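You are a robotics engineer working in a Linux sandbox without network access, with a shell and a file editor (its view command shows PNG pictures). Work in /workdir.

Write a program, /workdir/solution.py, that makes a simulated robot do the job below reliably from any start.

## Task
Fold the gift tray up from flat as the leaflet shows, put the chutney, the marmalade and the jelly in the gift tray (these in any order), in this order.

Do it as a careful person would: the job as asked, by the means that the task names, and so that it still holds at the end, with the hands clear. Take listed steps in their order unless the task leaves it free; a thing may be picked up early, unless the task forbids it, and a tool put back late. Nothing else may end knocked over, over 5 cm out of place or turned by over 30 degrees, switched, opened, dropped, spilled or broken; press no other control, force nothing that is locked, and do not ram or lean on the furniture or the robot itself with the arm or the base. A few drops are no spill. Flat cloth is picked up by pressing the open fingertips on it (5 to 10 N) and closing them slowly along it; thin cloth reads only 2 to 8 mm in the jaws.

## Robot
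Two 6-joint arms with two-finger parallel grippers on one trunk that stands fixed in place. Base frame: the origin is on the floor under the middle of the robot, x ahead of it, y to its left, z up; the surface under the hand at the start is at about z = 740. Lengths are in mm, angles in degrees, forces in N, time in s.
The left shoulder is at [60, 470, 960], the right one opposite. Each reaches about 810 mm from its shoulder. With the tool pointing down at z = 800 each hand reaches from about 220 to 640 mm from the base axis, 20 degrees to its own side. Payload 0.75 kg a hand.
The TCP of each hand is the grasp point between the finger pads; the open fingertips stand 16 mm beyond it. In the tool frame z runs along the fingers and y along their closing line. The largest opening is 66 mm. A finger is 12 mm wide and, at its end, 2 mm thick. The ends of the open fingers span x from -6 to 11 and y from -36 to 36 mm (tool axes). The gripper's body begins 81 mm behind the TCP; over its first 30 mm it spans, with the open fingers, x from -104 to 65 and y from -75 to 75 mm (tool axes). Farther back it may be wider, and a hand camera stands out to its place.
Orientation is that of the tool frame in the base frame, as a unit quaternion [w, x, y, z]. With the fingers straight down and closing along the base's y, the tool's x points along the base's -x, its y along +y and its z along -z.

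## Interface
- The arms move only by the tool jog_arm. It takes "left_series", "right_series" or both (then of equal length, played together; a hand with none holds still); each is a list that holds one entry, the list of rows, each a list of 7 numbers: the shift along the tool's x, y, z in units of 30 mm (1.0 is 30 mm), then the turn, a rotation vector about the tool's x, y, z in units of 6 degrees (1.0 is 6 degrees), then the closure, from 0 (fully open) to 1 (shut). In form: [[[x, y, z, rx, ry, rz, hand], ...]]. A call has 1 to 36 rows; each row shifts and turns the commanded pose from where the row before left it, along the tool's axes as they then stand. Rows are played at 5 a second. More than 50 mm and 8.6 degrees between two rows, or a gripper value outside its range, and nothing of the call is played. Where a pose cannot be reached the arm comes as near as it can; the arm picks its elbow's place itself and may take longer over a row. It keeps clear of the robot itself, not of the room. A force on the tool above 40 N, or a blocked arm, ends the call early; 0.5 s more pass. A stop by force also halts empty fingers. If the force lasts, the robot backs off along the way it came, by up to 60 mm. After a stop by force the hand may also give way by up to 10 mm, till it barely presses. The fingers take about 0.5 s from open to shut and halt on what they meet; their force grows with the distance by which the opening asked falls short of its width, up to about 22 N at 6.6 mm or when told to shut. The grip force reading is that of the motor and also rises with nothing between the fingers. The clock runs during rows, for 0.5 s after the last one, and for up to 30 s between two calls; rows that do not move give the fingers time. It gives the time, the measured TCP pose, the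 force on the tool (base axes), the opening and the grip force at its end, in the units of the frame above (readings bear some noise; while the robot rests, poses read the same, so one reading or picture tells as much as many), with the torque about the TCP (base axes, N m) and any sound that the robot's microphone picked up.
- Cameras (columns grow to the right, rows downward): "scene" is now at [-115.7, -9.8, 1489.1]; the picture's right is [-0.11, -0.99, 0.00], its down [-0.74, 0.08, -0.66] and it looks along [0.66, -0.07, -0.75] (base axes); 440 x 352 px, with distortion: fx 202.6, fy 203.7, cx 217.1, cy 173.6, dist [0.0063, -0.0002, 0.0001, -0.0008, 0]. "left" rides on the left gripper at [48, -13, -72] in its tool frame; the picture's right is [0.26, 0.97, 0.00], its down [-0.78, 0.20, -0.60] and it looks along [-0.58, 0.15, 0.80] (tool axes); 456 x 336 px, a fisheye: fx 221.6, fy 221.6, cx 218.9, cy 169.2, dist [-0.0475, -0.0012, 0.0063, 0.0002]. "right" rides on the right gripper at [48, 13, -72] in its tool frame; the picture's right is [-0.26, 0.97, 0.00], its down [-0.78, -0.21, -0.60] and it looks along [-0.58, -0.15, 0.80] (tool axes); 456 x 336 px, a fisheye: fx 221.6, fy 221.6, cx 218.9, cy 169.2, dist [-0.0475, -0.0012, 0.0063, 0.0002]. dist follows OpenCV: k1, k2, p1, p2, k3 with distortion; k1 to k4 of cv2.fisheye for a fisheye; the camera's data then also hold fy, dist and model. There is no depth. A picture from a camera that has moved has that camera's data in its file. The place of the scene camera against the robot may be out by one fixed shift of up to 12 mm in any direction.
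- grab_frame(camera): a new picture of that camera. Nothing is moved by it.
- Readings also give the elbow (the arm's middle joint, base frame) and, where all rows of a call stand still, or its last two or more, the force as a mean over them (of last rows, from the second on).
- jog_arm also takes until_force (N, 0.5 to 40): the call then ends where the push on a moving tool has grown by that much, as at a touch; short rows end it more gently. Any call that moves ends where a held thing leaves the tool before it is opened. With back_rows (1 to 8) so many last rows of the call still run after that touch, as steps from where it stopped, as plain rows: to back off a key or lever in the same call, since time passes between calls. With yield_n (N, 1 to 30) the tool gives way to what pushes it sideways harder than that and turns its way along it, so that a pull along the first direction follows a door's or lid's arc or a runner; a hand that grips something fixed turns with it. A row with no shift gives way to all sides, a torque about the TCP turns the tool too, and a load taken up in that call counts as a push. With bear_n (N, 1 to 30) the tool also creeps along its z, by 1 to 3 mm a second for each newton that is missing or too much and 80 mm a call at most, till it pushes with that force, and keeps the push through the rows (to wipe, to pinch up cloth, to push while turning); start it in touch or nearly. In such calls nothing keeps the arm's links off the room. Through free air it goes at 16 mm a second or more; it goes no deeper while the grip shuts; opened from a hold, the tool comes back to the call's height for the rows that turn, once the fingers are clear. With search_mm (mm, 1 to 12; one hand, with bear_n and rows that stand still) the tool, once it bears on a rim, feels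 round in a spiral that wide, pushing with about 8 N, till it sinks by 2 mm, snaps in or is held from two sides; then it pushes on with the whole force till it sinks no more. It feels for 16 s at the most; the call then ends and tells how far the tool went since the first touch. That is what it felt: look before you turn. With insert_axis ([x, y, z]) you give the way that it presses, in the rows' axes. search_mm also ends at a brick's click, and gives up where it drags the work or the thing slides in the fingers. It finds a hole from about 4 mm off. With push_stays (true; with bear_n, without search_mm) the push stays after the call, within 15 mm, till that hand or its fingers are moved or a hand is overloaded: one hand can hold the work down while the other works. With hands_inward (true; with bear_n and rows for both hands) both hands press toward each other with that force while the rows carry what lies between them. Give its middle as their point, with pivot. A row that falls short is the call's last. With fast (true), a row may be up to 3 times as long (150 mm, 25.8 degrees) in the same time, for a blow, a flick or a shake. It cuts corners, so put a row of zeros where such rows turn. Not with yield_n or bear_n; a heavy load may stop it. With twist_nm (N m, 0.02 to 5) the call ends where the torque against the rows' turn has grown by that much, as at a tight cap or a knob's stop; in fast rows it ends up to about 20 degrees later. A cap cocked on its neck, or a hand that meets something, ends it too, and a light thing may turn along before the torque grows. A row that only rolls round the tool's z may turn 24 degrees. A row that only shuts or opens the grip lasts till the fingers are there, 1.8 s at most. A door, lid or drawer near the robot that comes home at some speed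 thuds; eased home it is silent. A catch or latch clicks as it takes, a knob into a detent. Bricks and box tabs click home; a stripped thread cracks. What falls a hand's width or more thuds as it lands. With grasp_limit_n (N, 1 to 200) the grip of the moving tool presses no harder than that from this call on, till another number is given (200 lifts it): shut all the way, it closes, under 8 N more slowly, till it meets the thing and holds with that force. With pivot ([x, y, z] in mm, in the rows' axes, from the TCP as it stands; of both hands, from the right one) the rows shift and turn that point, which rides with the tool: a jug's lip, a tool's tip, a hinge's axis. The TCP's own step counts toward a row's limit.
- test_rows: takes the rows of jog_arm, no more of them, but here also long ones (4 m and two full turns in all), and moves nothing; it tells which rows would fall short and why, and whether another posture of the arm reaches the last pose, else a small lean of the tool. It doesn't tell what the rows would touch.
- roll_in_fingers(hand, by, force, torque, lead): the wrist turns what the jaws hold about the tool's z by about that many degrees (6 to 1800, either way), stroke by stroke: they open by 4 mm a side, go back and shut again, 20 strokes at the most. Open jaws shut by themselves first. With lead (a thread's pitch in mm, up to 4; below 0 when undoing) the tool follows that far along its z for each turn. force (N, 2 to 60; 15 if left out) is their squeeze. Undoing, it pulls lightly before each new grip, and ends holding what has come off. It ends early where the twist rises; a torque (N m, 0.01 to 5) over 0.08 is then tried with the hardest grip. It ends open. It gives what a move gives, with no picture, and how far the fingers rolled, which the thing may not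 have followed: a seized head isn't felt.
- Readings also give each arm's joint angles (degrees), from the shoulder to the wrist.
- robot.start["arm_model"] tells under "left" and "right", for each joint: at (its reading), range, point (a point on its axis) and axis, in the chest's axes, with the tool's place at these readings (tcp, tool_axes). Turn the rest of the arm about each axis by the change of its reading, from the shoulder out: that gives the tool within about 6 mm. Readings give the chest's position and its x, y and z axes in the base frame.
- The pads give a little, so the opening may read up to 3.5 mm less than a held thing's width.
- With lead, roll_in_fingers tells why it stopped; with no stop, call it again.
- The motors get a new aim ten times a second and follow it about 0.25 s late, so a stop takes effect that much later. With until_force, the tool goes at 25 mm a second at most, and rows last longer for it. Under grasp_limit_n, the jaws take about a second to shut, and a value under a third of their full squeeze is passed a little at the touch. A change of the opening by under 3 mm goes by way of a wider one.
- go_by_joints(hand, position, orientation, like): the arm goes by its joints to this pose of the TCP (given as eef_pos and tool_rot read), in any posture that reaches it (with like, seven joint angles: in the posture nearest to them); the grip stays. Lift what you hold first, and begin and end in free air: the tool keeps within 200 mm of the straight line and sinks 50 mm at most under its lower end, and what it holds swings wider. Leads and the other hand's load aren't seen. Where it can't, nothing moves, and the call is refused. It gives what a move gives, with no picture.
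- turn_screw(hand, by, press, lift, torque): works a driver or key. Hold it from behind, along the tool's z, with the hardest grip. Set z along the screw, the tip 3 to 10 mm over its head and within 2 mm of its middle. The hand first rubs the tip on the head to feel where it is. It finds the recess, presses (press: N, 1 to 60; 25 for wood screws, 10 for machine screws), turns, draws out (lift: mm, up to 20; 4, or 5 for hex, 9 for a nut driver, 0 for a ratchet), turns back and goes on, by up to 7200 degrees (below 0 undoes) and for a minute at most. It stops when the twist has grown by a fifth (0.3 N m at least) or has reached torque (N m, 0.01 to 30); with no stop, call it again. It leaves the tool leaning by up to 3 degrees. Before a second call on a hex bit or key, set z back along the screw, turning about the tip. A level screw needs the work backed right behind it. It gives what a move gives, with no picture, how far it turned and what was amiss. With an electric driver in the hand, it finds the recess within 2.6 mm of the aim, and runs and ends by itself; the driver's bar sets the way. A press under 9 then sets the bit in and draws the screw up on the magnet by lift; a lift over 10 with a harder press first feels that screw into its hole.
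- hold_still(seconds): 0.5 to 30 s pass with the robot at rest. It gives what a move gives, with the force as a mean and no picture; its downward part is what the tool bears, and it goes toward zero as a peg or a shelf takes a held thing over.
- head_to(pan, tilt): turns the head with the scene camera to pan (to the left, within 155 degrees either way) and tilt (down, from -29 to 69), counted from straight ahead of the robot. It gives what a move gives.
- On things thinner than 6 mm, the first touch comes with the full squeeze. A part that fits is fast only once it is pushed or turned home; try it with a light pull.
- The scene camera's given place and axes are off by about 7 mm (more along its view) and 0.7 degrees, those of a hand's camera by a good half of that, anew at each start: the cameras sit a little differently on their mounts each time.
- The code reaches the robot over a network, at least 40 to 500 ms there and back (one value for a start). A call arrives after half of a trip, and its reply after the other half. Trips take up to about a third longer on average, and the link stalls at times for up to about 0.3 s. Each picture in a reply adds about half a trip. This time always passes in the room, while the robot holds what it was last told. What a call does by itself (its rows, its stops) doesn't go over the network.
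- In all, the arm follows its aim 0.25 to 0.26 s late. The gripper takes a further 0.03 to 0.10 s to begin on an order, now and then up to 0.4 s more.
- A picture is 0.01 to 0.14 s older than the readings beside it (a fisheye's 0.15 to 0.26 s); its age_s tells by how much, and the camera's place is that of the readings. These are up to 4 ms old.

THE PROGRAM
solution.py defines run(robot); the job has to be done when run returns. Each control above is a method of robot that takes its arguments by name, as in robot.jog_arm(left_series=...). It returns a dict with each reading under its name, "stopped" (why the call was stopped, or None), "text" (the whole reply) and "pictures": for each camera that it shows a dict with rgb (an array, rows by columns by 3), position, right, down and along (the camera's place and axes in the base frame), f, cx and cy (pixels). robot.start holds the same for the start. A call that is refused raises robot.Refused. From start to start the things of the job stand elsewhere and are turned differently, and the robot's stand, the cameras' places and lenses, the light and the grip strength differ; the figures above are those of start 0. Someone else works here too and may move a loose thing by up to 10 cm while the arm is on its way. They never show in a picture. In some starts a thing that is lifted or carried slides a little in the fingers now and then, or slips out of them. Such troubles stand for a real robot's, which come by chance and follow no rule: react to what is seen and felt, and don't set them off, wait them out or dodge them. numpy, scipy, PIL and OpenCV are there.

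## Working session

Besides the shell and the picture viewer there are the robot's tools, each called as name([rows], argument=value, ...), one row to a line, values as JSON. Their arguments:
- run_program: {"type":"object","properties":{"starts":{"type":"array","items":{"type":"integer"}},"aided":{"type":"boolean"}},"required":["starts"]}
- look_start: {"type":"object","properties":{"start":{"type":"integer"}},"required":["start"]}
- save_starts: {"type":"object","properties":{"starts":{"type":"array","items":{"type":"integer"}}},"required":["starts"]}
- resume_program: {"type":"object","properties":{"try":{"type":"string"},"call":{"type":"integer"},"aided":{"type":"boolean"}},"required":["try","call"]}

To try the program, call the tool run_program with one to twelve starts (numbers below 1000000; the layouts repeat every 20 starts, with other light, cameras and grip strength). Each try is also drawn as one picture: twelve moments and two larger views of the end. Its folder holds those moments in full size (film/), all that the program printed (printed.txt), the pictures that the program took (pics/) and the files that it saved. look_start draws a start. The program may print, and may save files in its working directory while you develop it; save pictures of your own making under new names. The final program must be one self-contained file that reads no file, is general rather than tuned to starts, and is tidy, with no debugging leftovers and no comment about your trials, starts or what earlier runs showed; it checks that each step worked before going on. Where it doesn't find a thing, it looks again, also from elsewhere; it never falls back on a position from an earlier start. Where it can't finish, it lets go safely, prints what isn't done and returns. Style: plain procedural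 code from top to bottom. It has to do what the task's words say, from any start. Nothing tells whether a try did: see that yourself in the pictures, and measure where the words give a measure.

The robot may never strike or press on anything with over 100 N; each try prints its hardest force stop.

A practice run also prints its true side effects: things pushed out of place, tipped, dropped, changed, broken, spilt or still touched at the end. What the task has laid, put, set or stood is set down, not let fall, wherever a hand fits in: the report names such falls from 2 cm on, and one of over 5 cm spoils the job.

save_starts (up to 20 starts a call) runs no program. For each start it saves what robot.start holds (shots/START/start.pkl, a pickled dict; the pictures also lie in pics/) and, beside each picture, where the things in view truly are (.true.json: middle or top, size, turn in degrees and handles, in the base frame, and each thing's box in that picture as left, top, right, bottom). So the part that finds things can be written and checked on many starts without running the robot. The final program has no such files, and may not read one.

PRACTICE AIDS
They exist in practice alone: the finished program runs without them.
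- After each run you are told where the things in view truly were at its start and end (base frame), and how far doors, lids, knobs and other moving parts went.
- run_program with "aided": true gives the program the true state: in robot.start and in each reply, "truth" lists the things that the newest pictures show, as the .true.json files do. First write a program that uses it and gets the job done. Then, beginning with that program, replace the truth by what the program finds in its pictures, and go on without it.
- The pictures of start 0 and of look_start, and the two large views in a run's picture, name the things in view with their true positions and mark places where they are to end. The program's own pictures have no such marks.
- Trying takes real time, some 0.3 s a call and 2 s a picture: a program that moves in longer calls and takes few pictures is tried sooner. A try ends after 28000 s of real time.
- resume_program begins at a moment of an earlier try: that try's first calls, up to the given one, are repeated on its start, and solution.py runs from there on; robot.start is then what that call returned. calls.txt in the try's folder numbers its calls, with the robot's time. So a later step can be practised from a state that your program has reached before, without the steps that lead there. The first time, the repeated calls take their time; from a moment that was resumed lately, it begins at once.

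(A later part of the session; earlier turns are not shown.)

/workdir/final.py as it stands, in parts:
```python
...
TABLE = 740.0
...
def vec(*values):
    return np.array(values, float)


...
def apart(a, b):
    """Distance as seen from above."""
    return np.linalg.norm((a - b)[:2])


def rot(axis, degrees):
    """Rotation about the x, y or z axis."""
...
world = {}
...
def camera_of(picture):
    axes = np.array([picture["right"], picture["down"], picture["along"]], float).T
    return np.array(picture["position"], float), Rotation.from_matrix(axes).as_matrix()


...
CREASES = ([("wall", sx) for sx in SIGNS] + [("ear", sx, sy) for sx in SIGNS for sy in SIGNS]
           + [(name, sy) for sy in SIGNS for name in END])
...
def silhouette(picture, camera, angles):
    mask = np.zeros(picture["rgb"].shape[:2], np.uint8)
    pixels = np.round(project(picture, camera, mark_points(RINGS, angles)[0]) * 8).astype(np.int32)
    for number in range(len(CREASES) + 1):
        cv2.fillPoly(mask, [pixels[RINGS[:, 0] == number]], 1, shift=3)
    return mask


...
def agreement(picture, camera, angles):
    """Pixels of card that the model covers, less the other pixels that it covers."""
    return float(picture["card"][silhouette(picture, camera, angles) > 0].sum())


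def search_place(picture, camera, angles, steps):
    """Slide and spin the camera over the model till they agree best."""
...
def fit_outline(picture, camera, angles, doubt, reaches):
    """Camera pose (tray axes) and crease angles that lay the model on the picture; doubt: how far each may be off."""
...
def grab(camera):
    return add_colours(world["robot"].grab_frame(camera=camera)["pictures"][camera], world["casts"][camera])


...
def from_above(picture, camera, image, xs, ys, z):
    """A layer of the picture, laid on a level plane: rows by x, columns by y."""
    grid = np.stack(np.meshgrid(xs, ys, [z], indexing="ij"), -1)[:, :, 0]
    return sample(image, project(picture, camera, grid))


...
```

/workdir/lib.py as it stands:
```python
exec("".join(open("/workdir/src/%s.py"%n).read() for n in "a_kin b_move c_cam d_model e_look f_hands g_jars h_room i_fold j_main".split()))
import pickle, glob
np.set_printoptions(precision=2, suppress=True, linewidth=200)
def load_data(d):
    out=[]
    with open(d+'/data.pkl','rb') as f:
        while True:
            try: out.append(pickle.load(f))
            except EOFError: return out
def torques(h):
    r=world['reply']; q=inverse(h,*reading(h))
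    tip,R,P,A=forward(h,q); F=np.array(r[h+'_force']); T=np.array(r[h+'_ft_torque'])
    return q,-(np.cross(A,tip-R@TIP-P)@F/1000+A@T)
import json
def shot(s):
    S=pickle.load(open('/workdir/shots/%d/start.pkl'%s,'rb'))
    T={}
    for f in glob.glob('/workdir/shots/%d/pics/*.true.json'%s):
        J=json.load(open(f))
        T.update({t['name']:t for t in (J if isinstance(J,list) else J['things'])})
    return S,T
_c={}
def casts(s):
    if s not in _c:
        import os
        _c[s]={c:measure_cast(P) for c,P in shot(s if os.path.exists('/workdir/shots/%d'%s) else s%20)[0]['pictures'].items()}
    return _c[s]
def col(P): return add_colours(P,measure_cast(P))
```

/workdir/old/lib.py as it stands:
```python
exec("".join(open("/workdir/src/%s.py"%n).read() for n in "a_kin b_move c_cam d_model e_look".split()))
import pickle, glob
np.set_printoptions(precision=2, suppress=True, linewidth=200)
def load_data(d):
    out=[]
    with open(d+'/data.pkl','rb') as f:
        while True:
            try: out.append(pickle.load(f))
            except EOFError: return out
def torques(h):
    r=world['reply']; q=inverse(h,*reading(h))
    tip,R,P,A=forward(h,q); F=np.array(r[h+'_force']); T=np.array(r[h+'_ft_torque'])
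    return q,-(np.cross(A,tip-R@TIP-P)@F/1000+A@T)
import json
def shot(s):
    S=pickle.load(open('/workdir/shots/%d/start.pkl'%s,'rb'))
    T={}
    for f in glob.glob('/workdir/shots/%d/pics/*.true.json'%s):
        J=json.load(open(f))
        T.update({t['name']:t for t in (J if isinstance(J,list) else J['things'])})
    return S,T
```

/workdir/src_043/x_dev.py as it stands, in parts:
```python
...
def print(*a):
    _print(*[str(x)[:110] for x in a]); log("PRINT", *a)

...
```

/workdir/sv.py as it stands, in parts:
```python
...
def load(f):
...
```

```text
truly, at the start (base frame, mm): gift tray middle [388.0, 51.0, 741.0], turned 126.0 degrees; chutney middle [293.0, 298.0, 771.0], turned 166.0 degrees; gift tray inside top [385.0, 49.0, 743.0], turned 126.0 degrees; marmalade middle [549.0, -214.0, 771.0], turned 114.0 degrees; jelly middle [401.0, -390.0, 771.0], turned 1.0 degrees; gift tray left back ear middle [407.0, -112.0, 741.0], turned to 0.0 degrees (shut 90.0, open 0.0); gift tray left inner wall middle [502.0, -107.0, 741.0], turned to -0.0 degrees (shut 90.0, open 0.0); gift tray left wall top middle [487.0, -87.0, 741.0], turned to -0.0 degrees (shut 90.0, open 0.0); gift tray right outer wall middle [304.0, 167.0, 741.0], turned to 0.0 degrees (shut 90.0, open 0.0); gift tray left outer wall middle [472.0, -66.0, 741.0], turned to 0.0 degrees (shut 90.0, open 0.0); gift tray right wall top middle [289.0, 188.0, 741.0], turned to -0.0 degrees (shut 90.0, open 0.0); gift tray right inner wall middle [274.0, 209.0, 741.0], turned to -0.0 degrees (shut 90.0, open 0.0); gift tray right front ear middle [370.0, 214.0, 741.0], turned to 0.0 degrees (shut 90.0, open 0.0); gift tray right back ear middle [239.0, 120.0, 741.0], turned to -0.0 degrees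 (shut 90.0, open 0.0); gift tray back wall middle [322.0, 3.0, 741.0], turned to -0.0 degrees (shut 90.0, open 0.0); gift tray front wall middle [454.0, 99.0, 741.0], turned to -0.0 degrees (shut 90.0, open 0.0)
truly, at the end (base frame, mm): gift tray middle [383.0, 7.0, 741.0], turned 95.0 degrees; chutney middle [377.0, 72.0, 774.0], turned 153.0 degrees; gift tray inside top [379.0, 7.0, 743.0], turned 95.0 degrees; marmalade middle [382.0, 5.0, 774.0], turned 143.0 degrees; jelly middle [391.0, -57.0, 774.0], turned 70.0 degrees; gift tray right wall top middle [372.0, 125.0, 786.0], turned to 89.2 degrees (shut 90.0, open 0.0); gift tray right outer wall middle [371.0, 128.0, 764.0], turned to 89.3 degrees (shut 90.0, open 0.0); gift tray right back ear middle [338.0, 121.0, 763.0], turned to 89.5 degrees (shut 90.0, open 0.0); gift tray right inner wall middle [372.0, 121.0, 764.0], turned to 89.9 degrees (shut 90.0, open 0.0); gift tray right front ear middle [406.0, 128.0, 764.0], turned to 89.5 degrees (shut 90.0, open 0.0); gift tray left wall top middle [393.0, -110.0, 786.0], turned to 89.2 degrees (shut 90.0, open 0.0); gift tray left outer wall middle [394.0, -113.0, 764.0], turned to 89.3 degrees (shut 90.0, open 0.0); gift tray left inner wall middle [393.0, -106.0, 764.0], turned to 89.9 degrees (shut 90.0, open 0.0); gift tray left front ear middle [428.0, -107.0, 764.0], turned to 89.5 degrees (shut 90.0, open 0.0)
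truly, parts that move: gift tray left back ear turns from 90 (shut) to 0 (open) degrees: 0 at the start, -71.9 to 167.2 on the way, 89.5 at the end; gift tray left inner wall turns from 90 (shut) to 0 (open) degrees: -0 at the start, -0 to 110 on the way, 89.9 at the end; gift tray left wall top turns from 90 (shut) to 0 (open) degrees: -0 at the start, -0 to 98.3 on the way, 89.2 at the end; gift tray right outer wall turns from 90 (shut) to 0 (open) degrees: 0 at the start, 0 to 90.4 on the way, 89.3 at the end; gift tray left outer wall turns from 90 (shut) to 0 (open) degrees: 0 at the start, -0.1 to 90 on the way, 89.3 at the end; gift tray right wall top turns from 90 (shut) to 0 (open) degrees: -0 at the start, -0 to 98.6 on the way, 89.2 at the end; gift tray right inner wall turns from 90 (shut) to 0 (open) degrees: -0 at the start, -0 to 110.5 on the way, 89.9 at the end; gift tray right front ear turns from 90 (shut) to 0 (open) degrees: 0 at the start, -75.7 to 172 on the way, 89.5 at the end
The tray is folded and holds the three jars.

start 187: the program ran to its end; ended at 922 s after 388 calls; force stops 1, the hardest at 40 N; side effects: none; picture: runs/048_start187/film.png
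truly, at the start (base frame, mm): gift tray middle [373.0, -82.0, 741.0], turned -86.0 degrees; chutney middle [445.0, 259.0, 771.0], turned -23.0 degrees; gift tray inside top [377.0, -81.0, 743.0], turned -86.0 degrees; marmalade middle [546.0, -201.0, 771.0], turned 76.0 degrees; jelly middle [421.0, -435.0, 771.0], turned 110.0 degrees; gift tray left front ear middle [284.0, 56.0, 741.0], turned to -0.0 degrees (shut 90.0, open 0.0); gift tray right front ear middle [301.0, -229.0, 741.0], turned to 0.0 degrees (shut 90.0, open 0.0); gift tray left outer wall middle [364.0, 62.0, 741.0], turned to 0.0 degrees (shut 90.0, open 0.0); gift tray left wall top middle [362.0, 87.0, 741.0], turned to -0.0 degrees (shut 90.0, open 0.0); gift tray right inner wall middle [385.0, -276.0, 741.0], turned to -0.0 degrees (shut 90.0, open 0.0); gift tray left inner wall middle [361.0, 113.0, 741.0], turned to -0.0 degrees (shut 90.0, open 0.0); gift tray right wall top middle [383.0, -251.0, 741.0], turned to -0.0 degrees (shut 90.0, open 0.0); gift tray right outer wall middle [381.0, -225.0, 741.0], turned to 0.0 degrees (shut 90.0, open 0.0); gift tray front wall middle [291.0, -87.0, 741.0], turned to -0.0 degrees (shut 90.0, open 0.0); gift tray left back ear middle [444.0, 66.0, 741.0], turned to 0.0 degrees (shut 90.0, open 0.0); gift tray right back ear middle [462.0, -219.0, 741.0], turned to -0.0 degrees (shut 90.0, open 0.0)
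truly, at the end (base frame, mm): gift tray middle [383.0, 6.0, 741.0], turned -88.0 degrees; chutney middle [381.0, 73.0, 774.0], turned -42.0 degrees; gift tray inside top [387.0, 6.0, 743.0], turned -88.0 degrees; marmalade middle [386.0, 6.0, 774.0], turned 102.0 degrees; jelly middle [391.0, -60.0, 774.0], turned 155.0 degrees; gift tray left wall top middle [379.0, 124.0, 786.0], turned to 89.7 degrees (shut 90.0, open 0.0); gift tray right wall top middle [387.0, -112.0, 787.0], turned to 88.6 degrees (shut 90.0, open 0.0); gift tray left front ear middle [345.0, 122.0, 763.0], turned to 89.5 degrees (shut 90.0, open 0.0); gift tray left outer wall middle [379.0, 127.0, 764.0], turned to 89.3 degrees (shut 90.0, open 0.0); gift tray left inner wall middle [379.0, 120.0, 764.0], turned to 89.4 degrees (shut 90.0, open 0.0); gift tray right outer wall middle [387.0, -115.0, 764.0], turned to 89.3 degrees (shut 90.0, open 0.0); gift tray right inner wall middle [387.0, -108.0, 765.0], turned to 90.5 degrees (shut 90.0, open 0.0); gift tray right back ear middle [422.0, -111.0, 764.0], turned to 89.5 degrees (shut 90.0, open 0.0)
truly, parts that move: gift tray left front ear turns from 90 (shut) to 0 (open) degrees: -0 at the start, -76.2 to 169.4 on the way, 89.5 at the end; gift tray right front ear turns from 90 (shut) to 0 (open) degrees: 0 at the start, -76.2 to 161.6 on the way, 89.5 at the end; gift tray left outer wall turns from 90 (shut) to 0 (open) degrees: 0 at the start, -0.1 to 90.5 on the way, 89.3 at the end; gift tray left wall top turns from 90 (shut) to 0 (open) degrees: -0 at the start, -0.3 to 98.6 on the way, 89.7 at the end; gift tray right inner wall turns from 90 (shut) to 0 (open) degrees: -0 at the start, -0 to 109.4 on the way, 90.5 at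 the end; gift tray left inner wall turns from 90 (shut) to 0 (open) degrees: -0 at the start, -0 to 110.5 on the way, 89.4 at the end; gift tray right wall top turns from 90 (shut) to 0 (open) degrees: -0 at the start, -0.1 to 98.7 on the way, 88.6 at the end; gift tray right outer wall turns from 90 (shut) to 0 (open) degrees: 0 at the start, 0 to 90 on the way, 89.3 at the end
loosen the far wall: not done yet
raise the far wall: stopped in row 28 (right hand): the force on the tool passed its limit at 40 N (the readin
raise the far wall: the left camera doesn't make out the tray
The tray is folded and holds the three jars.

start 188: the program ran to its end; ended at 932 s after 360 calls; force stops 0; side effects: none; picture: runs/048_start188/film.png
truly, at the start (base frame, mm): gift tray middle [487.0, -44.0, 741.0], turned 97.0 degrees; chutney middle [372.0, 349.0, 771.0], turned 8.0 degrees; gift tray inside top [483.0, -44.0, 743.0], turned 97.0 degrees; marmalade middle [537.0, -311.0, 771.0], turned 26.0 degrees; jelly middle [322.0, -186.0, 771.0], turned -89.0 degrees; gift tray left back ear middle [425.0, -195.0, 741.0], turned to 0.0 degrees (shut 90.0, open 0.0); gift tray left inner wall middle [511.0, -237.0, 741.0], turned to -0.0 degrees (shut 90.0, open 0.0); gift tray left wall top middle [508.0, -212.0, 741.0], turned to -0.0 degrees (shut 90.0, open 0.0); gift tray left outer wall middle [505.0, -186.0, 741.0], turned to 0.0 degrees (shut 90.0, open 0.0); gift tray right back ear middle [390.0, 88.0, 741.0], turned to -0.0 degrees (shut 90.0, open 0.0); gift tray right outer wall middle [469.0, 99.0, 741.0], turned to 0.0 degrees (shut 90.0, open 0.0); gift tray right wall top middle [466.0, 124.0, 741.0], turned to -0.0 degrees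 (shut 90.0, open 0.0); gift tray right inner wall middle [463.0, 150.0, 741.0], turned to -0.0 degrees (shut 90.0, open 0.0); gift tray back wall middle [406.0, -54.0, 741.0], turned to -0.0 degrees (shut 90.0, open 0.0); gift tray left front ear middle [584.0, -176.0, 741.0], turned to -0.0 degrees (shut 90.0, open 0.0); gift tray right front ear middle [549.0, 108.0, 741.0], turned to 0.0 degrees (shut 90.0, open 0.0)
truly, at the end (base frame, mm): gift tray middle [388.0, 10.0, 741.0], turned 90.0 degrees; chutney middle [389.0, 73.0, 774.0], turned -19.0 degrees; gift tray inside top [384.0, 10.0, 743.0], turned 90.0 degrees; marmalade middle [393.0, 10.0, 774.0], turned 63.0 degrees; jelly middle [392.0, -57.0, 774.0], turned -88.0 degrees; gift tray right wall top middle [388.0, 128.0, 786.0], turned to 91.0 degrees (shut 90.0, open 0.0); gift tray right back ear middle [355.0, 128.0, 763.0], turned to 89.5 degrees (shut 90.0, open 0.0); gift tray right outer wall middle [388.0, 131.0, 764.0], turned to 89.3 degrees (shut 90.0, open 0.0); gift tray left wall top middle [387.0, -108.0, 787.0], turned to 88.6 degrees (shut 90.0, open 0.0); gift tray right inner wall middle [388.0, 124.0, 764.0], turned to 88.1 degrees (shut 90.0, open 0.0); gift tray left outer wall middle [387.0, -111.0, 764.0], turned to 89.3 degrees (shut 90.0, open 0.0); gift tray left inner wall middle [387.0, -104.0, 765.0], turned to 90.5 degrees (shut 90.0, open 0.0); gift tray left front ear middle [422.0, -108.0, 764.0], turned to 89.5 degrees (shut 90.0, open 0.0)
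truly, parts that move: gift tray left back ear turns from 90 (shut) to 0 (open) degrees: 0 at the start, -73.8 to 161.2 on the way, 89.5 at the end; gift tray left inner wall turns from 90 (shut) to 0 (open) degrees: -0 at the start, -0 to 109.3 on the way, 90.5 at the end; gift tray left wall top turns from 90 (shut) to 0 (open) degrees: -0 at the start, -0 to 99 on the way, 88.6 at the end; gift tray left outer wall turns from 90 (shut) to 0 (open) degrees: 0 at the start, 0 to 90.4 on the way, 89.3 at the end; gift tray right back ear turns from 90 (shut) to 0 (open) degrees: -0 at the start, -73.8 to 167 on the way, 89.5 at the end; gift tray right outer wall turns from 90 (shut) to 0 (open) degrees: 0 at the start, -0.1 to 90.3 on the way, 89.3 at the end; gift tray right wall top turns from 90 (shut) to 0 (open) degrees: -0 at the start, -0 to 98.4 on the way, 91 at the end; gift tray right inner wall turns from 90 (shut) to 0 (open) degrees: -0 at the start, -0 to 110.3 on the way, 88.1 at the end
loosen the far wall: not done yet
put the jelly in: the jelly is not in the right hand
The tray is folded and holds the three jars.

start 189: the program ran to its end; ended at 857 s after 301 calls; force stops 0; side effects: none; picture: runs/048_start189/film.png
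truly, at the start (base frame, mm): gift tray middle [414.0, -152.0, 741.0], turned -87.0 degrees; chutney middle [370.0, 199.0, 771.0], turned -56.0 degrees; gift tray inside top [418.0, -152.0, 743.0], turned -87.0 degrees; marmalade middle [429.0, -459.0, 771.0], turned -95.0 degrees; jelly middle [551.0, -465.0, 771.0], turned -159.0 degrees; gift tray left front ear middle [326.0, -14.0, 741.0], turned to -0.0 degrees (shut 90.0, open 0.0); gift tray left wall top middle [404.0, 17.0, 741.0], turned to -0.0 degrees (shut 90.0, open 0.0); gift tray left inner wall middle [403.0, 42.0, 741.0], turned to -0.0 degrees (shut 90.0, open 0.0); gift tray left outer wall middle [406.0, -9.0, 741.0], turned to 0.0 degrees (shut 90.0, open 0.0); gift tray left back ear middle [486.0, -5.0, 741.0], turned to 0.0 degrees (shut 90.0, open 0.0); gift tray front wall middle [332.0, -157.0, 741.0], turned to -0.0 degrees (shut 90.0, open 0.0); gift tray back wall middle [495.0, -148.0, 741.0], turned to -0.0 degrees (shut 90.0, open 0.0); gift tray right inner wall middle [424.0, -347.0, 741.0], turned to -0.0 degrees (shut 90.0, open 0.0); gift tray right wall top middle [423.0, -322.0, 741.0], turned to -0.0 degrees (shut 90.0, open 0.0); gift tray right front ear middle [341.0, -300.0, 741.0], turned to 0.0 degrees (shut 90.0, open 0.0); gift tray right outer wall middle [421.0, -296.0, 741.0], turned to 0.0 degrees (shut 90.0, open 0.0)
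truly, at the end (base frame, mm): gift tray middle [389.0, -10.0, 741.0], turned -91.0 degrees; chutney middle [392.0, 55.0, 774.0], turned -65.0 degrees; gift tray inside top [393.0, -10.0, 743.0], turned -91.0 degrees; marmalade middle [394.0, -8.0, 774.0], turned -43.0 degrees; jelly middle [389.0, -75.0, 774.0], turned -110.0 degrees; gift tray right wall top middle [386.0, -128.0, 787.0], turned to 88.8 degrees (shut 90.0, open 0.0); gift tray right outer wall middle [385.0, -131.0, 764.0], turned to 89.3 degrees (shut 90.0, open 0.0); gift tray left wall top middle [391.0, 107.0, 786.0], turned to 93.0 degrees (shut 90.0, open 0.0); gift tray right inner wall middle [386.0, -124.0, 764.0], turned to 90.2 degrees (shut 90.0, open 0.0); gift tray left outer wall middle [392.0, 111.0, 764.0], turned to 89.4 degrees (shut 90.0, open 0.0); gift tray left inner wall middle [391.0, 104.0, 764.0], turned to 86.1 degrees (shut 90.0, open 0.0)
truly, parts that move: gift tray left front ear turns from 90 (shut) to 0 (open) degrees: -0 at the start, -75.7 to 169.9 on the way, 89.5 at the end; gift tray left wall top turns from 90 (shut) to 0 (open) degrees: -0 at the start, -0.2 to 98.9 on the way, 93 at the end; gift tray left inner wall turns from 90 (shut) to 0 (open) degrees: -0 at the start, -0 to 110 on the way, 86.1 at the end; gift tray left outer wall turns from 90 (shut) to 0 (open) degrees: 0 at the start, 0 to 90.6 on the way, 89.4 at the end; gift tray left back ear turns from 90 (shut) to 0 (open) degrees: 0 at the start, -75.4 to 172 on the way, 89.5 at the end; gift tray front wall turns from 90 (shut) to 0 (open) degrees: -0 at the start, -0 to 160 on the way, 90.6 at the end; gift tray back wall turns from 90 (shut) to 0 (open) degrees: -0 at the start, -0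 to 160.1 on the way, 91.3 at the end; gift tray right inner wall turns from 90 (shut) to 0 (open) degrees: -0 at the start, -0 to 108.7 on the way, 90.2 at the end
The tray is folded and holds the three jars.

start 190: the program ran to its end; ended at 987 s after 408 calls; force stops 0; side effects: none; picture: runs/048_start190/film.png
truly, at the start (base frame, mm): gift tray middle [427.0, -18.0, 741.0], turned -121.0 degrees; chutney middle [395.0, 347.0, 771.0], turned 119.0 degrees; gift tray inside top [431.0, -20.0, 743.0], turned -121.0 degrees; marmalade middle [583.0, -239.0, 771.0], turned 40.0 degrees; jelly middle [357.0, -342.0, 771.0], turned 119.0 degrees; gift tray right back ear middle [421.0, -181.0, 741.0], turned to -0.0 degrees (shut 90.0, open 0.0); gift tray right inner wall middle [326.0, -184.0, 741.0], turned to -0.0 degrees (shut 90.0, open 0.0); gift tray right wall top middle [339.0, -162.0, 741.0], turned to -0.0 degrees (shut 90.0, open 0.0); gift tray right outer wall middle [353.0, -140.0, 741.0], turned to 0.0 degrees (shut 90.0, open 0.0); gift tray front wall middle [358.0, 25.0, 741.0], turned to -0.0 degrees (shut 90.0, open 0.0); gift tray back wall middle [497.0, -60.0, 741.0], turned to -0.0 degrees (shut 90.0, open 0.0); gift tray right front ear middle [284.0, -98.0, 741.0], turned to 0.0 degrees (shut 90.0, open 0.0); gift tray left front ear middle [434.0, 146.0, 741.0], turned to -0.0 degrees (shut 90.0, open 0.0); gift tray left outer wall middle [502.0, 105.0, 741.0], turned to 0.0 degrees (shut 90.0, open 0.0); gift tray left wall top middle [516.0, 127.0, 741.0], turned to -0.0 degrees (shut 90.0, open 0.0); gift tray left inner wall middle [529.0, 149.0, 741.0], turned to -0.0 degrees (shut 90.0, open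 0.0)
truly, at the end (base frame, mm): gift tray middle [404.0, 6.0, 741.0], turned -96.0 degrees; chutney middle [412.0, 71.0, 774.0], turned 61.0 degrees; gift tray inside top [408.0, 5.0, 743.0], turned -96.0 degrees; marmalade middle [406.0, 5.0, 774.0], turned 57.0 degrees; jelly middle [400.0, -61.0, 774.0], turned 159.0 degrees; gift tray left wall top middle [416.0, 123.0, 787.0], turned to 88.4 degrees (shut 90.0, open 0.0); gift tray left front ear middle [382.0, 126.0, 764.0], turned to 89.5 degrees (shut 90.0, open 0.0); gift tray right wall top middle [392.0, -111.0, 786.0], turned to 89.9 degrees (shut 90.0, open 0.0); gift tray left outer wall middle [416.0, 126.0, 764.0], turned to 89.3 degrees (shut 90.0, open 0.0); gift tray right outer wall middle [392.0, -115.0, 764.0], turned to 89.3 degrees (shut 90.0, open 0.0); gift tray left inner wall middle [416.0, 119.0, 765.0], turned to 90.7 degrees (shut 90.0, open 0.0); gift tray right inner wall middle [393.0, -108.0, 764.0], turned to 89.2 degrees (shut 90.0, open 0.0); gift tray right back ear middle [427.0, -115.0, 765.0], turned to 89.4 degrees (shut 90.0, open 0.0); gift tray left back ear middle [451.0, 119.0, 765.0], turned to 89.4 degrees (shut 90.0, open 0.0)
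truly, parts that move: gift tray right back ear turns from 90 (shut) to 0 (open) degrees: -0 at the start, -17.8 to 172 on the way, 89.4 at the end; gift tray right inner wall turns from 90 (shut) to 0 (open) degrees: -0 at the start, -0 to 108.3 on the way, 89.2 at the end; gift tray right wall top turns from 90 (shut) to 0 (open) degrees: -0 at the start, -0 to 96.8 on the way, 89.9 at the end; gift tray right outer wall turns from 90 (shut) to 0 (open) degrees: 0 at the start, 0 to 89.8 on the way, 89.3 at the end; gift tray front wall turns from 90 (shut) to 0 (open) degrees: -0 at the start, -0 to 160.3 on the way, 88.1 at the end; gift tray back wall turns from 90 (shut) to 0 (open) degrees: -0 at the start, -0 to 143 on the way, 85.5 at the end; gift tray right front ear turns from 90 (shut) to 0 (open) degrees: 0 at the start, -76.3 to 161.6 on the way, 89.5 at the end; gift tray left front ear turns from 90 (shut) to 0 (open) degrees: -0 at the start, -76.3 to 167.4 on the way, 89.5 at the end
raise the far wall: not done yet
The tray is folded and holds the three jars.

start 191: the program ran to its end; ended at 816 s after 327 calls; force stops 0; side effects: none; picture: runs/048_start191/film.png
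truly, at the start (base frame, mm): gift tray middle [455.0, 53.0, 741.0], turned -81.0 degrees; chutney middle [309.0, 114.0, 771.0], turned 47.0 degrees; gift tray inside top [459.0, 53.0, 743.0], turned -81.0 degrees; marmalade middle [392.0, -318.0, 771.0], turned 77.0 degrees; jelly middle [393.0, -455.0, 771.0], turned -56.0 degrees; gift tray right inner wall middle [486.0, -140.0, 741.0], turned to -0.0 degrees (shut 90.0, open 0.0); gift tray right wall top middle [482.0, -115.0, 741.0], turned to -0.0 degrees (shut 90.0, open 0.0); gift tray right front ear middle [398.0, -101.0, 741.0], turned to 0.0 degrees (shut 90.0, open 0.0); gift tray right outer wall middle [478.0, -89.0, 741.0], turned to 0.0 degrees (shut 90.0, open 0.0); gift tray front wall middle [375.0, 40.0, 741.0], turned to -0.0 degrees (shut 90.0, open 0.0); gift tray right back ear middle [557.0, -76.0, 741.0], turned to -0.0 degrees (shut 90.0, open 0.0); gift tray left front ear middle [354.0, 181.0, 741.0], turned to -0.0 degrees (shut 90.0, open 0.0); gift tray left outer wall middle [433.0, 194.0, 741.0], turned to 0.0 degrees (shut 90.0, open 0.0); gift tray left wall top middle [429.0, 220.0, 741.0], turned to -0.0 degrees (shut 90.0, open 0.0); gift tray left inner wall middle [425.0, 245.0, 741.0], turned to -0.0 degrees (shut 90.0, open 0.0); leaflet middle [743.0, -53.0, 873.0], turned -77.0 degrees
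truly, at the end (base frame, mm): gift tray middle [396.0, -2.0, 741.0], turned -90.0 degrees; chutney middle [398.0, 66.0, 774.0], turned 56.0 degrees; gift tray inside top [400.0, -2.0, 743.0], turned -90.0 degrees; marmalade middle [401.0, 1.0, 774.0], turned 102.0 degrees; jelly middle [401.0, -68.0, 774.0], turned -10.0 degrees; gift tray right wall top middle [397.0, -119.0, 786.0], turned to 91.0 degrees (shut 90.0, open 0.0); gift tray right outer wall middle [397.0, -123.0, 764.0], turned to 89.3 degrees (shut 90.0, open 0.0); gift tray left wall top middle [395.0, 116.0, 786.0], turned to 90.1 degrees (shut 90.0, open 0.0); gift tray right inner wall middle [396.0, -116.0, 764.0], turned to 88.1 degrees (shut 90.0, open 0.0); gift tray left outer wall middle [395.0, 119.0, 764.0], turned to 89.3 degrees (shut 90.0, open 0.0); gift tray left inner wall middle [395.0, 112.0, 764.0], turned to 89.0 degrees (shut 90.0, open 0.0); gift tray left back ear middle [429.0, 116.0, 763.0], turned to 89.5 degrees (shut 90.0, open 0.0)
truly, parts that move: gift tray right inner wall turns from 90 (shut) to 0 (open) degrees: -0 at the start, -0 to 108.8 on the way, 88.1 at the end; gift tray right wall top turns from 90 (shut) to 0 (open) degrees: -0 at the start, -0 to 99.3 on the way, 91 at the end; gift tray right front ear turns from 90 (shut) to 0 (open) degrees: 0 at the start, -77.2 to 163.4 on the way, 89.5 at the end; gift tray right outer wall turns from 90 (shut) to 0 (open) degrees: 0 at the start, -0.1 to 90.4 on the way, 89.3 at the end; gift tray front wall turns from 90 (shut) to 0 (open) degrees: -0 at the start, -0 to 160.5 on the way, 90.1 at the end; gift tray right back ear turns from 90 (shut) to 0 (open) degrees: -0 at the start, -73.9 to 172 on the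 way, 89.5 at the end; gift tray left front ear turns from 90 (shut) to 0 (open) degrees: -0 at the start, -77.2 to 172 on the way, 89.5 at the end; gift tray left outer wall turns from 90 (shut) to 0 (open) degrees: 0 at the start, 0 to 90.3 on the way, 89.3 at the end
put the chutney in: the chutney is out of reach
The tray is folded and holds the three jars.
```

```bash
cd /workdir; cp -r src src_048; grep -B14 -A3 "PRINT put the marm" runs/048_start180/log.txt | cut -c1-150; echo; grep -B8 "PRINT put the jelly" runs/048_start188/log.txt | cut -c1-150; echo; grep -B4 -A12 "PRINT put the chut" runs/048_start191/log.txt | grep -v "let_go\|take_st"| cut -c1-150
```

```text
  jar 86 r marmalade moved 2.2 err [-3.  6.] dz5.6
#343 pick_up:12 r[-349 227 41] e[3 3 4] w66 | 
#344 pick_up:13 r[-350 227 41] e[2 3 5] w41 | mar[406 -5 774 0] 
#345 carry:13 r[10 2 117] e[3 -2 -2] w41 | mar[703 -285 841 2] 
  slip 35.8
  look 88 right FAILED
#348 take_stock:5 r[10 2 114] e[1 0 1] w41 | 
#349 carry:13 r[-352 226 132] e[1 2 -3] w40 | mar[407 -11 867 4] 
  slip 2.6
#351 set_down:4 r[-352 223 57] e[0 -1 -5] w40 | mar[406 -13 793 3] 
#352 set_down:12 r[-353 222 47] e[-1 -2 -7] w40 | mar[404 -14 783 4] 
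#353 set_down:12 r[-353 222 40] e[-1 -2 -6] w40 | mar[404 -14 776 4] 
#354 set_down:12 r[-352 225 39] e[1 0 2] w40 | mar[406 -11 775 4] 
#355 set_down:18 r[-352 225 86] e[0 1 1] w66 | mar[406 -10 774 0] 
PRINT put the marmalade in: the marmalade found no place to stand
#356 take_stock:5 l[-520 633 219] e[0 0 0] w66 | 
#357 let_go:5 l[-520 633 219] e[0 0 0] w66 | 
#358 take_stock:5 r[-352 226 87] e[0 0 0] w66 | 

#306 pick_up:1 r[-32 -339 87] e[-2 -1 -2] w66 | 
  jar 74 r jelly moved 4.6 err [-0. -4.] dz0.5
#308 pick_up:7 r[-36 -336 73] e[-3 -2 -3] w66 | 
#309 settle:10 r[-32 -334 76] e[1 0 0] w66 | 
  jar 75 r jelly moved 1.1 err [ 1. -3.] dz3.7
#311 pick_up:12 r[-33 -334 34] e[-1 0 0] w66 | 
#312 pick_up:13 r[-32 -334 33] e[0 0 -1] w42 | 
#313 carry:13 r[-15 -187 78] e[-15 -121 -38] w0 | jel[367 -251 771 0] !! ['stopped in row 12 (right hand): the held thing left the tool; the commanded
PRINT put the jelly in: the jelly is not in the right hand

  jar 72 r jelly moved 2.7 err [3. 1.] dz1.4
== put the chutney in call 296 t=767
#297 look_round:1 l[-115 434 221] e[-4 4 1] w66 r[-100 -429 223] e[-4 0 3] w66 | 
  survey 73 err[285  27  14] edge 220 [-12  -8] [-11   0] [-8  3] 
PRINT put the chutney in: the chutney is out of reach
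#305 look_round:1 l[-275 484 219] e[1 0 -1] w66 r[-477 -351 220] e[1 1 0] w66 | 
#307 survey:4 | 
  survey 75 err[-2  2  0] edge 220 [-9 -8] [-2  3] [-5  2] 
#309 pick_up:1 l[-48 330 88] e[-2 1 -1] w66 | 
  jar 76 l chutney moved 13.7 err [-0.  3.] dz1.3
#311 pick_up:7 l[-40 340 75] e[-2 1 -1] w66 | 
```

```bash
cd /workdir; grep -h "survey" runs/048_start180/log.txt | tail -8; RAW=1 python3 sv.py 2 1.5 048:180:84 048:191:73; cat t14.py; grep "survey [0-9]* err" runs/04[348]_*/log.txt | python3 -c "
import sys,re
for l in sys.stdin:
    m=re.search(r'err\[(.*?)\]',l); v=list(map(int,m[1].split()))
    if max(abs(v[0]),abs(v[1]))>25 or abs(v[2])>8: print(l.strip()[:120])"
```

```text
  survey 71 err[-2  5  0] edge 280 [0 2] [-7  7] [10  8] 
  survey 77 err[-2  2  1] edge 280 [-2 -1] [-9  4] [11  5] 
  survey 83 err[ 303 -271   -7] edge 280 [-19  -7] [-12  -5] [ 9 -4] 
  survey 84 err[ 303 -271   -7] edge 280 [-20  -8] [-13  -6] [ 8 -4] 
#365 survey:4 | 
#367 survey:4 | 
  survey 92 err[12 -2  1] edge 280 [-13  -2] [-7  1] [12 -3] 
  survey 93 err[12 -2  1] edge 280 [-13  -2] [-7  1] [12 -2] 
from sv import *
import os,lib
C=[]
for s in sorted(map(int,os.listdir('shots'))):
    S,T=shot(s)
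    if all(n in T for n in JARS) and s not in (3,6,109,119,123,128): C.append((s,col(S['pictures']['scene']),T,280 if s%20 in (0,1,4,5,13,19) else 335 if s%20==16 else 230))
for f in sorted(glob.glob('runs/037_*/snap_*.pkl'))[::2]:
    S=pickle.load(open(f,'rb'))
    if S['cam']=='scene' and 'edge' in S['world']: C.append((f[9:],(load(f) and grab('scene')),S['T'],S['world']['edge']))
def test(n):
    R=[]
    for s,P,T,edge in C:
        P=dict(P); P['light']=P['light'].copy(); P['card']=P['card'].copy(); cam=camera_of(P)
        for m in ("jelly", "chutney", "marmalade"):
            t=T[m]['centre']; f,sc=find_lid(P,cam,m,t[0]+np.arange(-81,81,3.),t[1]+np.arange(-81,81,3.)); hide_jars(P,cam,[f+vec(7,0,0)])
            if m==n: break
        f2,s2=find_lid(P,cam,n,np.arange(edge-15,760,3.),np.arange(-620,620,3.))
        R.append((round(sc-s2,2),round(sc,2),s,f2[:2].round(),(f-t)[:2].round()))
    R.sort(key=lambda r:r[0]); print(n,'min',min(r[1] for r in R),'maxerr',max(np.hypot(*r[4]) for r in R).round()); [print('   ',*r) for r in R[:3]]
for n in JARS: test(n)
runs/043_start150/log.txt:  survey 45 err[26  5 -7] edge 224 [30  5] [26  3] [25  5]
runs/043_start154/log.txt:  survey 57 err[  0 -37   0] edge 227 [ -9 -24] [ -3 -17] [ -7 -23]
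runs/043_start154/log.txt:  survey 61 err[  0 -35   0] edge 227 [ -9 -23] [ -3 -16] [ -8 -21]
runs/043_start154/log.txt:  survey 65 err[ -1 -34   1] edge 227 [-10 -21] [ -4 -14] [-11 -23]
runs/043_start154/log.txt:  survey 70 err[  0 -30   0] edge 227 [-10 -20] [ -4 -13] [ -8 -18]
runs/043_start154/log.txt:  survey 74 err[ -2 -34   0] edge 227 [-11 -23] [ -5 -16] [ -9 -21]
runs/043_start154/log.txt:  survey 78 err[ -2 -33   0] edge 227 [-11 -22] [ -5 -15] [ -9 -20]
runs/043_start154/log.txt:  survey 87 err[ -2 -29   1] edge 227 [-12 -19] [ -6 -12] [-10 -18]
runs/043_start154/log.txt:  survey 91 err[ -2 -34   1] edge 227 [-11 -23] [ -5 -16] [-10 -21]
runs/043_start154/log.txt:  survey 95 err[ -2 -35   0] edge 227 [-11 -23] [ -5 -16] [-12 -25]
runs/043_start154/log.txt:  survey 99 err[ -3 -33   0] edge 227 [-12 -22] [ -6 -15] [-10 -20]
runs/043_start154/log.txt:  survey 104 err[ -3 -29   0] edge 227 [-11 -19] [ -5 -12] [-13 -20]
runs/043_start154/log.txt:  survey 108 err[ -4 -35   0] edge 227 [-12 -24] [ -6 -17] [-10 -22]
runs/043_start154/log.txt:  survey 112 err[ -3 -35   1] edge 227 [-12 -23] [ -6 -16] [-10 -22]
runs/043_start154/log.txt:  survey 116 err[ -3 -35   0] edge 227 [-13 -24] [ -7 -17] [-11 -23]
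runs/043_start154/log.txt:  survey 120 err[ -4 -35   0] edge 227 [-13 -24] [ -6 -17] [-11 -23]
runs/043_start154/log.txt:  survey 124 err[ -4 -34   0] edge 227 [-13 -23] [ -7 -16] [-11 -22]
runs/043_start154/log.txt:  survey 128 err[ -4 -34   0] edge 227 [-12 -23] [ -6 -16] [-10 -22]
runs/043_start154/log.txt:  survey 132 err[ -4 -33   0] edge 227 [-13 -23] [ -7 -16] [-11 -21]
runs/043_start154/log.txt:  survey 136 err[ -4 -33   0] edge 227 [-13 -23] [ -7 -16] [-12 -22]
runs/048_start180/log.txt:  survey 83 err[ 303 -271   -7] edge 280 [-19  -7] [-12  -5] [ 9 -4]
runs/048_start180/log.txt:  survey 84 err[ 303 -271   -7] edge 280 [-20  -8] [-13  -6] [ 8 -4]
runs/048_start191/log.txt:  survey 73 err[285  27  14] edge 220 [-12  -8] [-11   0] [-8  3]
```

View /workdir/v/a.png

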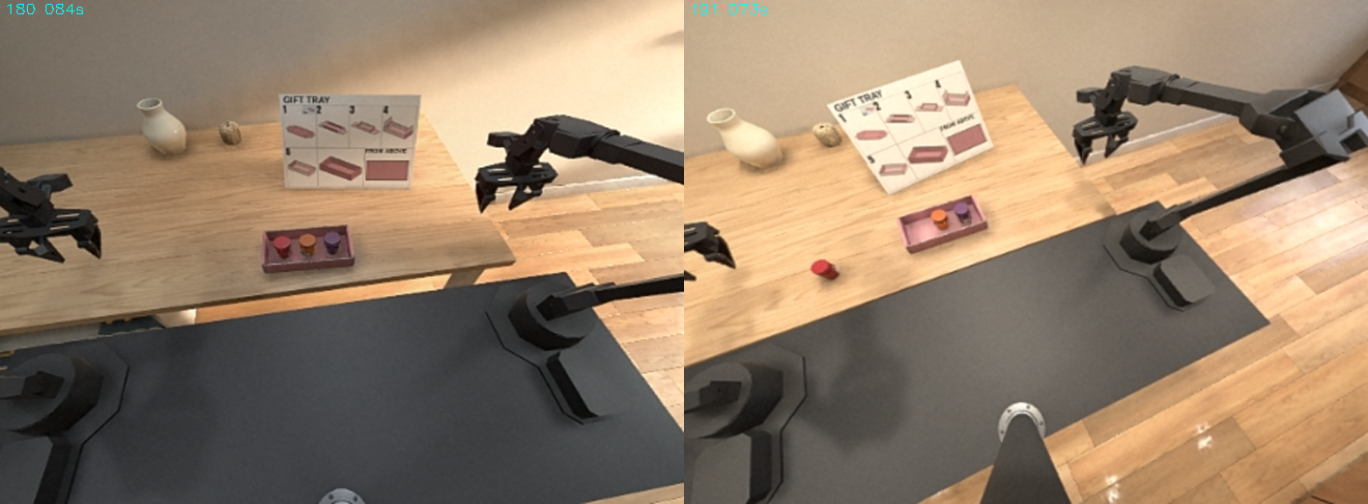

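```bash
cd /workdir; cat > t35.py <<'E'
from sv import *
import lib
def cands(picture):
    place, axes = camera_of(picture)
    xs, ys = np.arange(200, 760, 4.0), np.arange(-560, 560, 4.0)
    card = cv2.morphologyEx((from_above(picture, (place, axes), picture["card"], xs, ys, TABLE) > 0).astype(np.uint8), cv2.MORPH_OPEN, np.ones((5, 5)))
    _, labels, stats, _ = cv2.connectedComponentsWithStats(card)
    guesses = [(world["origin"], world["axes"])] if "origin" in world else []
    for label in 1 + np.argsort(-stats[1:, cv2.CC_STAT_AREA])[:3]:
        i, j = np.nonzero(labels == label)
        along = np.linalg.eigh(np.cov(i, j))[1][:, 1]
        guesses.append((vec(xs[i].mean(), ys[j].mean(), TABLE), rot("z", np.degrees(np.arctan2(along[1], along[0])) % 180 - 90)))
    for origin,R in guesses:
        camera=search_place(picture, ((place - origin) @ R, R.T @ axes), world["angles"], (16, 8, 4)); ag=agreement(picture, camera, world["angles"])
        camera = fit_outline(picture, camera, world["angles"], np.r_[40, 40, 6, 0.5, 0.5, 4, np.zeros(len(CREASES))], (5, 3, 3))["camera"]
        mask = silhouette(picture, camera, world["angles"])
        core, ring = cv2.erode(mask, np.ones((3, 3))) > 0, cv2.dilate(mask, np.ones((11, 11))) > mask
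        sights = (vec([0, 100, 0], [0, -100, 0]) - camera[0]) @ camera[1] @ axes.T
        left, right = place + sights * (TABLE - place[2]) / sights[:, 2:]
        yield (left+right)/2, ag, core.sum(), np.mean(picture["card"][core] > 0), np.mean(picture["card"][ring] > 0),np.mean(picture["card"][core] < 0)
ims=[]
for d in sorted(glob.glob('runs/04[48]_*')):
    fs=[f for f in sorted(glob.glob(d+'/snap_*.pkl')) if pickle.load(open(f,'rb'))['cam']=='scene']
    f=fs[-1] if not d.endswith(('180','191')) else d+('/snap_083.pkl' if d.endswith('180') else '/snap_073.pkl')
    S=load(f); P=grab('scene'); t=np.array(S['T']['gift tray']['centre'])
    print(f[5:17],' | '.join('%3d ag%4d n%4d %.2f %.2f %.2f'%(apart(c[0],t),*c[1:]) for c in list(cands(P))[:3]))
    if d.endswith(('180','191')): ims.append(np.hstack([P['card']*127+128,P['pink']*255,np.clip(P['light'],0,1)*255]).astype('u1')[40:240])
cv2.imwrite('v/a.png',np.vstack(ims))
E
python3 t35.py
```

```text
044_start156  13 ag1125 n1410 0.94 0.00 0.06 |  13 ag1127 n1412 0.94 0.00 0.06 | 514 ag-583 n 841 0.05 0.02 0.64
044_start160  12 ag1316 n1870 0.85 0.00 0.11 |  12 ag1318 n1883 0.84 0.00 0.12 | 441 ag 152 n1012 0.56 0.08 0.44
044_start161  11 ag 809 n1226 0.83 0.00 0.14 |  11 ag 793 n1226 0.83 0.00 0.14 | 478 ag 118 n 773 0.59 0.08 0.41
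044_start162  15 ag 677 n1132 0.82 0.00 0.15 |  14 ag 689 n1139 0.82 0.00 0.15 | 378 ag 309 n 673 0.75 0.18 0.25
044_start166  10 ag1493 n2019 0.85 0.00 0.10 |  10 ag1488 n2006 0.85 0.01 0.10 | 435 ag 195 n1153 0.59 0.09 0.41
044_start172  16 ag 953 n1355 0.86 0.00 0.11 | 316 ag 626 n 971 0.83 0.11 0.17 |  16 ag 971 n1354 0.86 0.00 0.11
044_start173   6 ag1060 n1582 0.84 0.00 0.11 |   6 ag1062 n1582 0.84 0.00 0.11 | 416 ag 454 n1017 0.79 0.29 0.21
044_start174  28 ag 828 n1230 0.83 0.00 0.11 |  28 ag 825 n1224 0.83 0.00 0.11 | 482 ag 144 n 697 0.63 0.09 0.37
044_start175  20 ag1370 n1853 0.85 0.00 0.09 |  20 ag1369 n1850 0.86 0.00 0.09 | 396 ag 231 n1247 0.60 0.09 0.40
044_start177   9 ag1352 n1468 0.96 0.00 0.04 |  10 ag1357 n1471 0.96 0.00 0.04 | 279 ag 223 n 925 0.60 0.09 0.40
044_start178   3 ag1395 n1872 0.85 0.00 0.09 |   3 ag1392 n1858 0.85 0.00 0.09 | 280 ag 548 n1240 0.55 0.10 0.45
044_start179   3 ag1158 n1386 0.93 0.00 0.04 | 337 ag 797 n 907 0.89 0.44 0.11 |   3 ag1145 n1382 0.93 0.00 0.03
048_start180   7 ag 615 n1771 0.40 0.01 0.05 | 406 ag 627 n 871 0.78 0.12 0.22 |   8 ag 618 n1776 0.40 0.01 0.04
048_start181   9 ag1275 n1790 0.84 0.00 0.12 |   9 ag1279 n1790 0.84 0.00 0.12 | 389 ag 347 n 895 0.81 0.38 0.19
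048_start182   3 ag1003 n1798 0.74 0.00 0.14 |   3 ag1005 n1800 0.74 0.00 0.14 | 414 ag   1 n1010 0.57 0.08 0.43
048_start183   8 ag1405 n1847 0.87 0.00 0.10 | 330 ag 931 n1126 0.87 0.30 0.13 |   8 ag1399 n1846 0.87 0.00 0.09
048_start184   1 ag 857 n1278 0.83 0.00 0.14 |   1 ag 861 n1278 0.83 0.00 0.14
048_start185  13 ag 795 n1174 0.86 0.00 0.10 |  13 ag 794 n1174 0.86 0.00 0.10 | 405 ag 585 n 788 0.90 0.45 0.10
048_start186   8 ag 921 n1386 0.79 0.00 0.12 |   8 ag 916 n1386 0.79 0.00 0.12 | 397 ag 219 n 981 0.63 0.09 0.37
048_start187   1 ag1272 n1748 0.87 0.00 0.09 |   1 ag1287 n1737 0.87 0.00 0.09 | 372 ag 137 n 877 0.61 0.08 0.39
048_start188   2 ag 884 n1244 0.85 0.00 0.11 |   2 ag 881 n1233 0.86 0.00 0.11 | 380 ag 200 n 704 0.59 0.08 0.41
048_start189   6 ag1529 n1953 0.89 0.00 0.08 |   6 ag1533 n1958 0.89 0.00 0.08 | 427 ag 501 n1093 0.57 0.08 0.43
048_start190   9 ag1387 n2058 0.85 0.00 0.12 |   9 ag1385 n2058 0.85 0.00 0.12 | 325 ag 767 n1156 0.82 0.64 0.18
048_start191   7 ag 997 n1374 0.88 0.00 0.09 | 286 ag1015 n1067 0.92 0.41 0.08 |   7 ag 997 n1372 0.88 0.00 0.09
```

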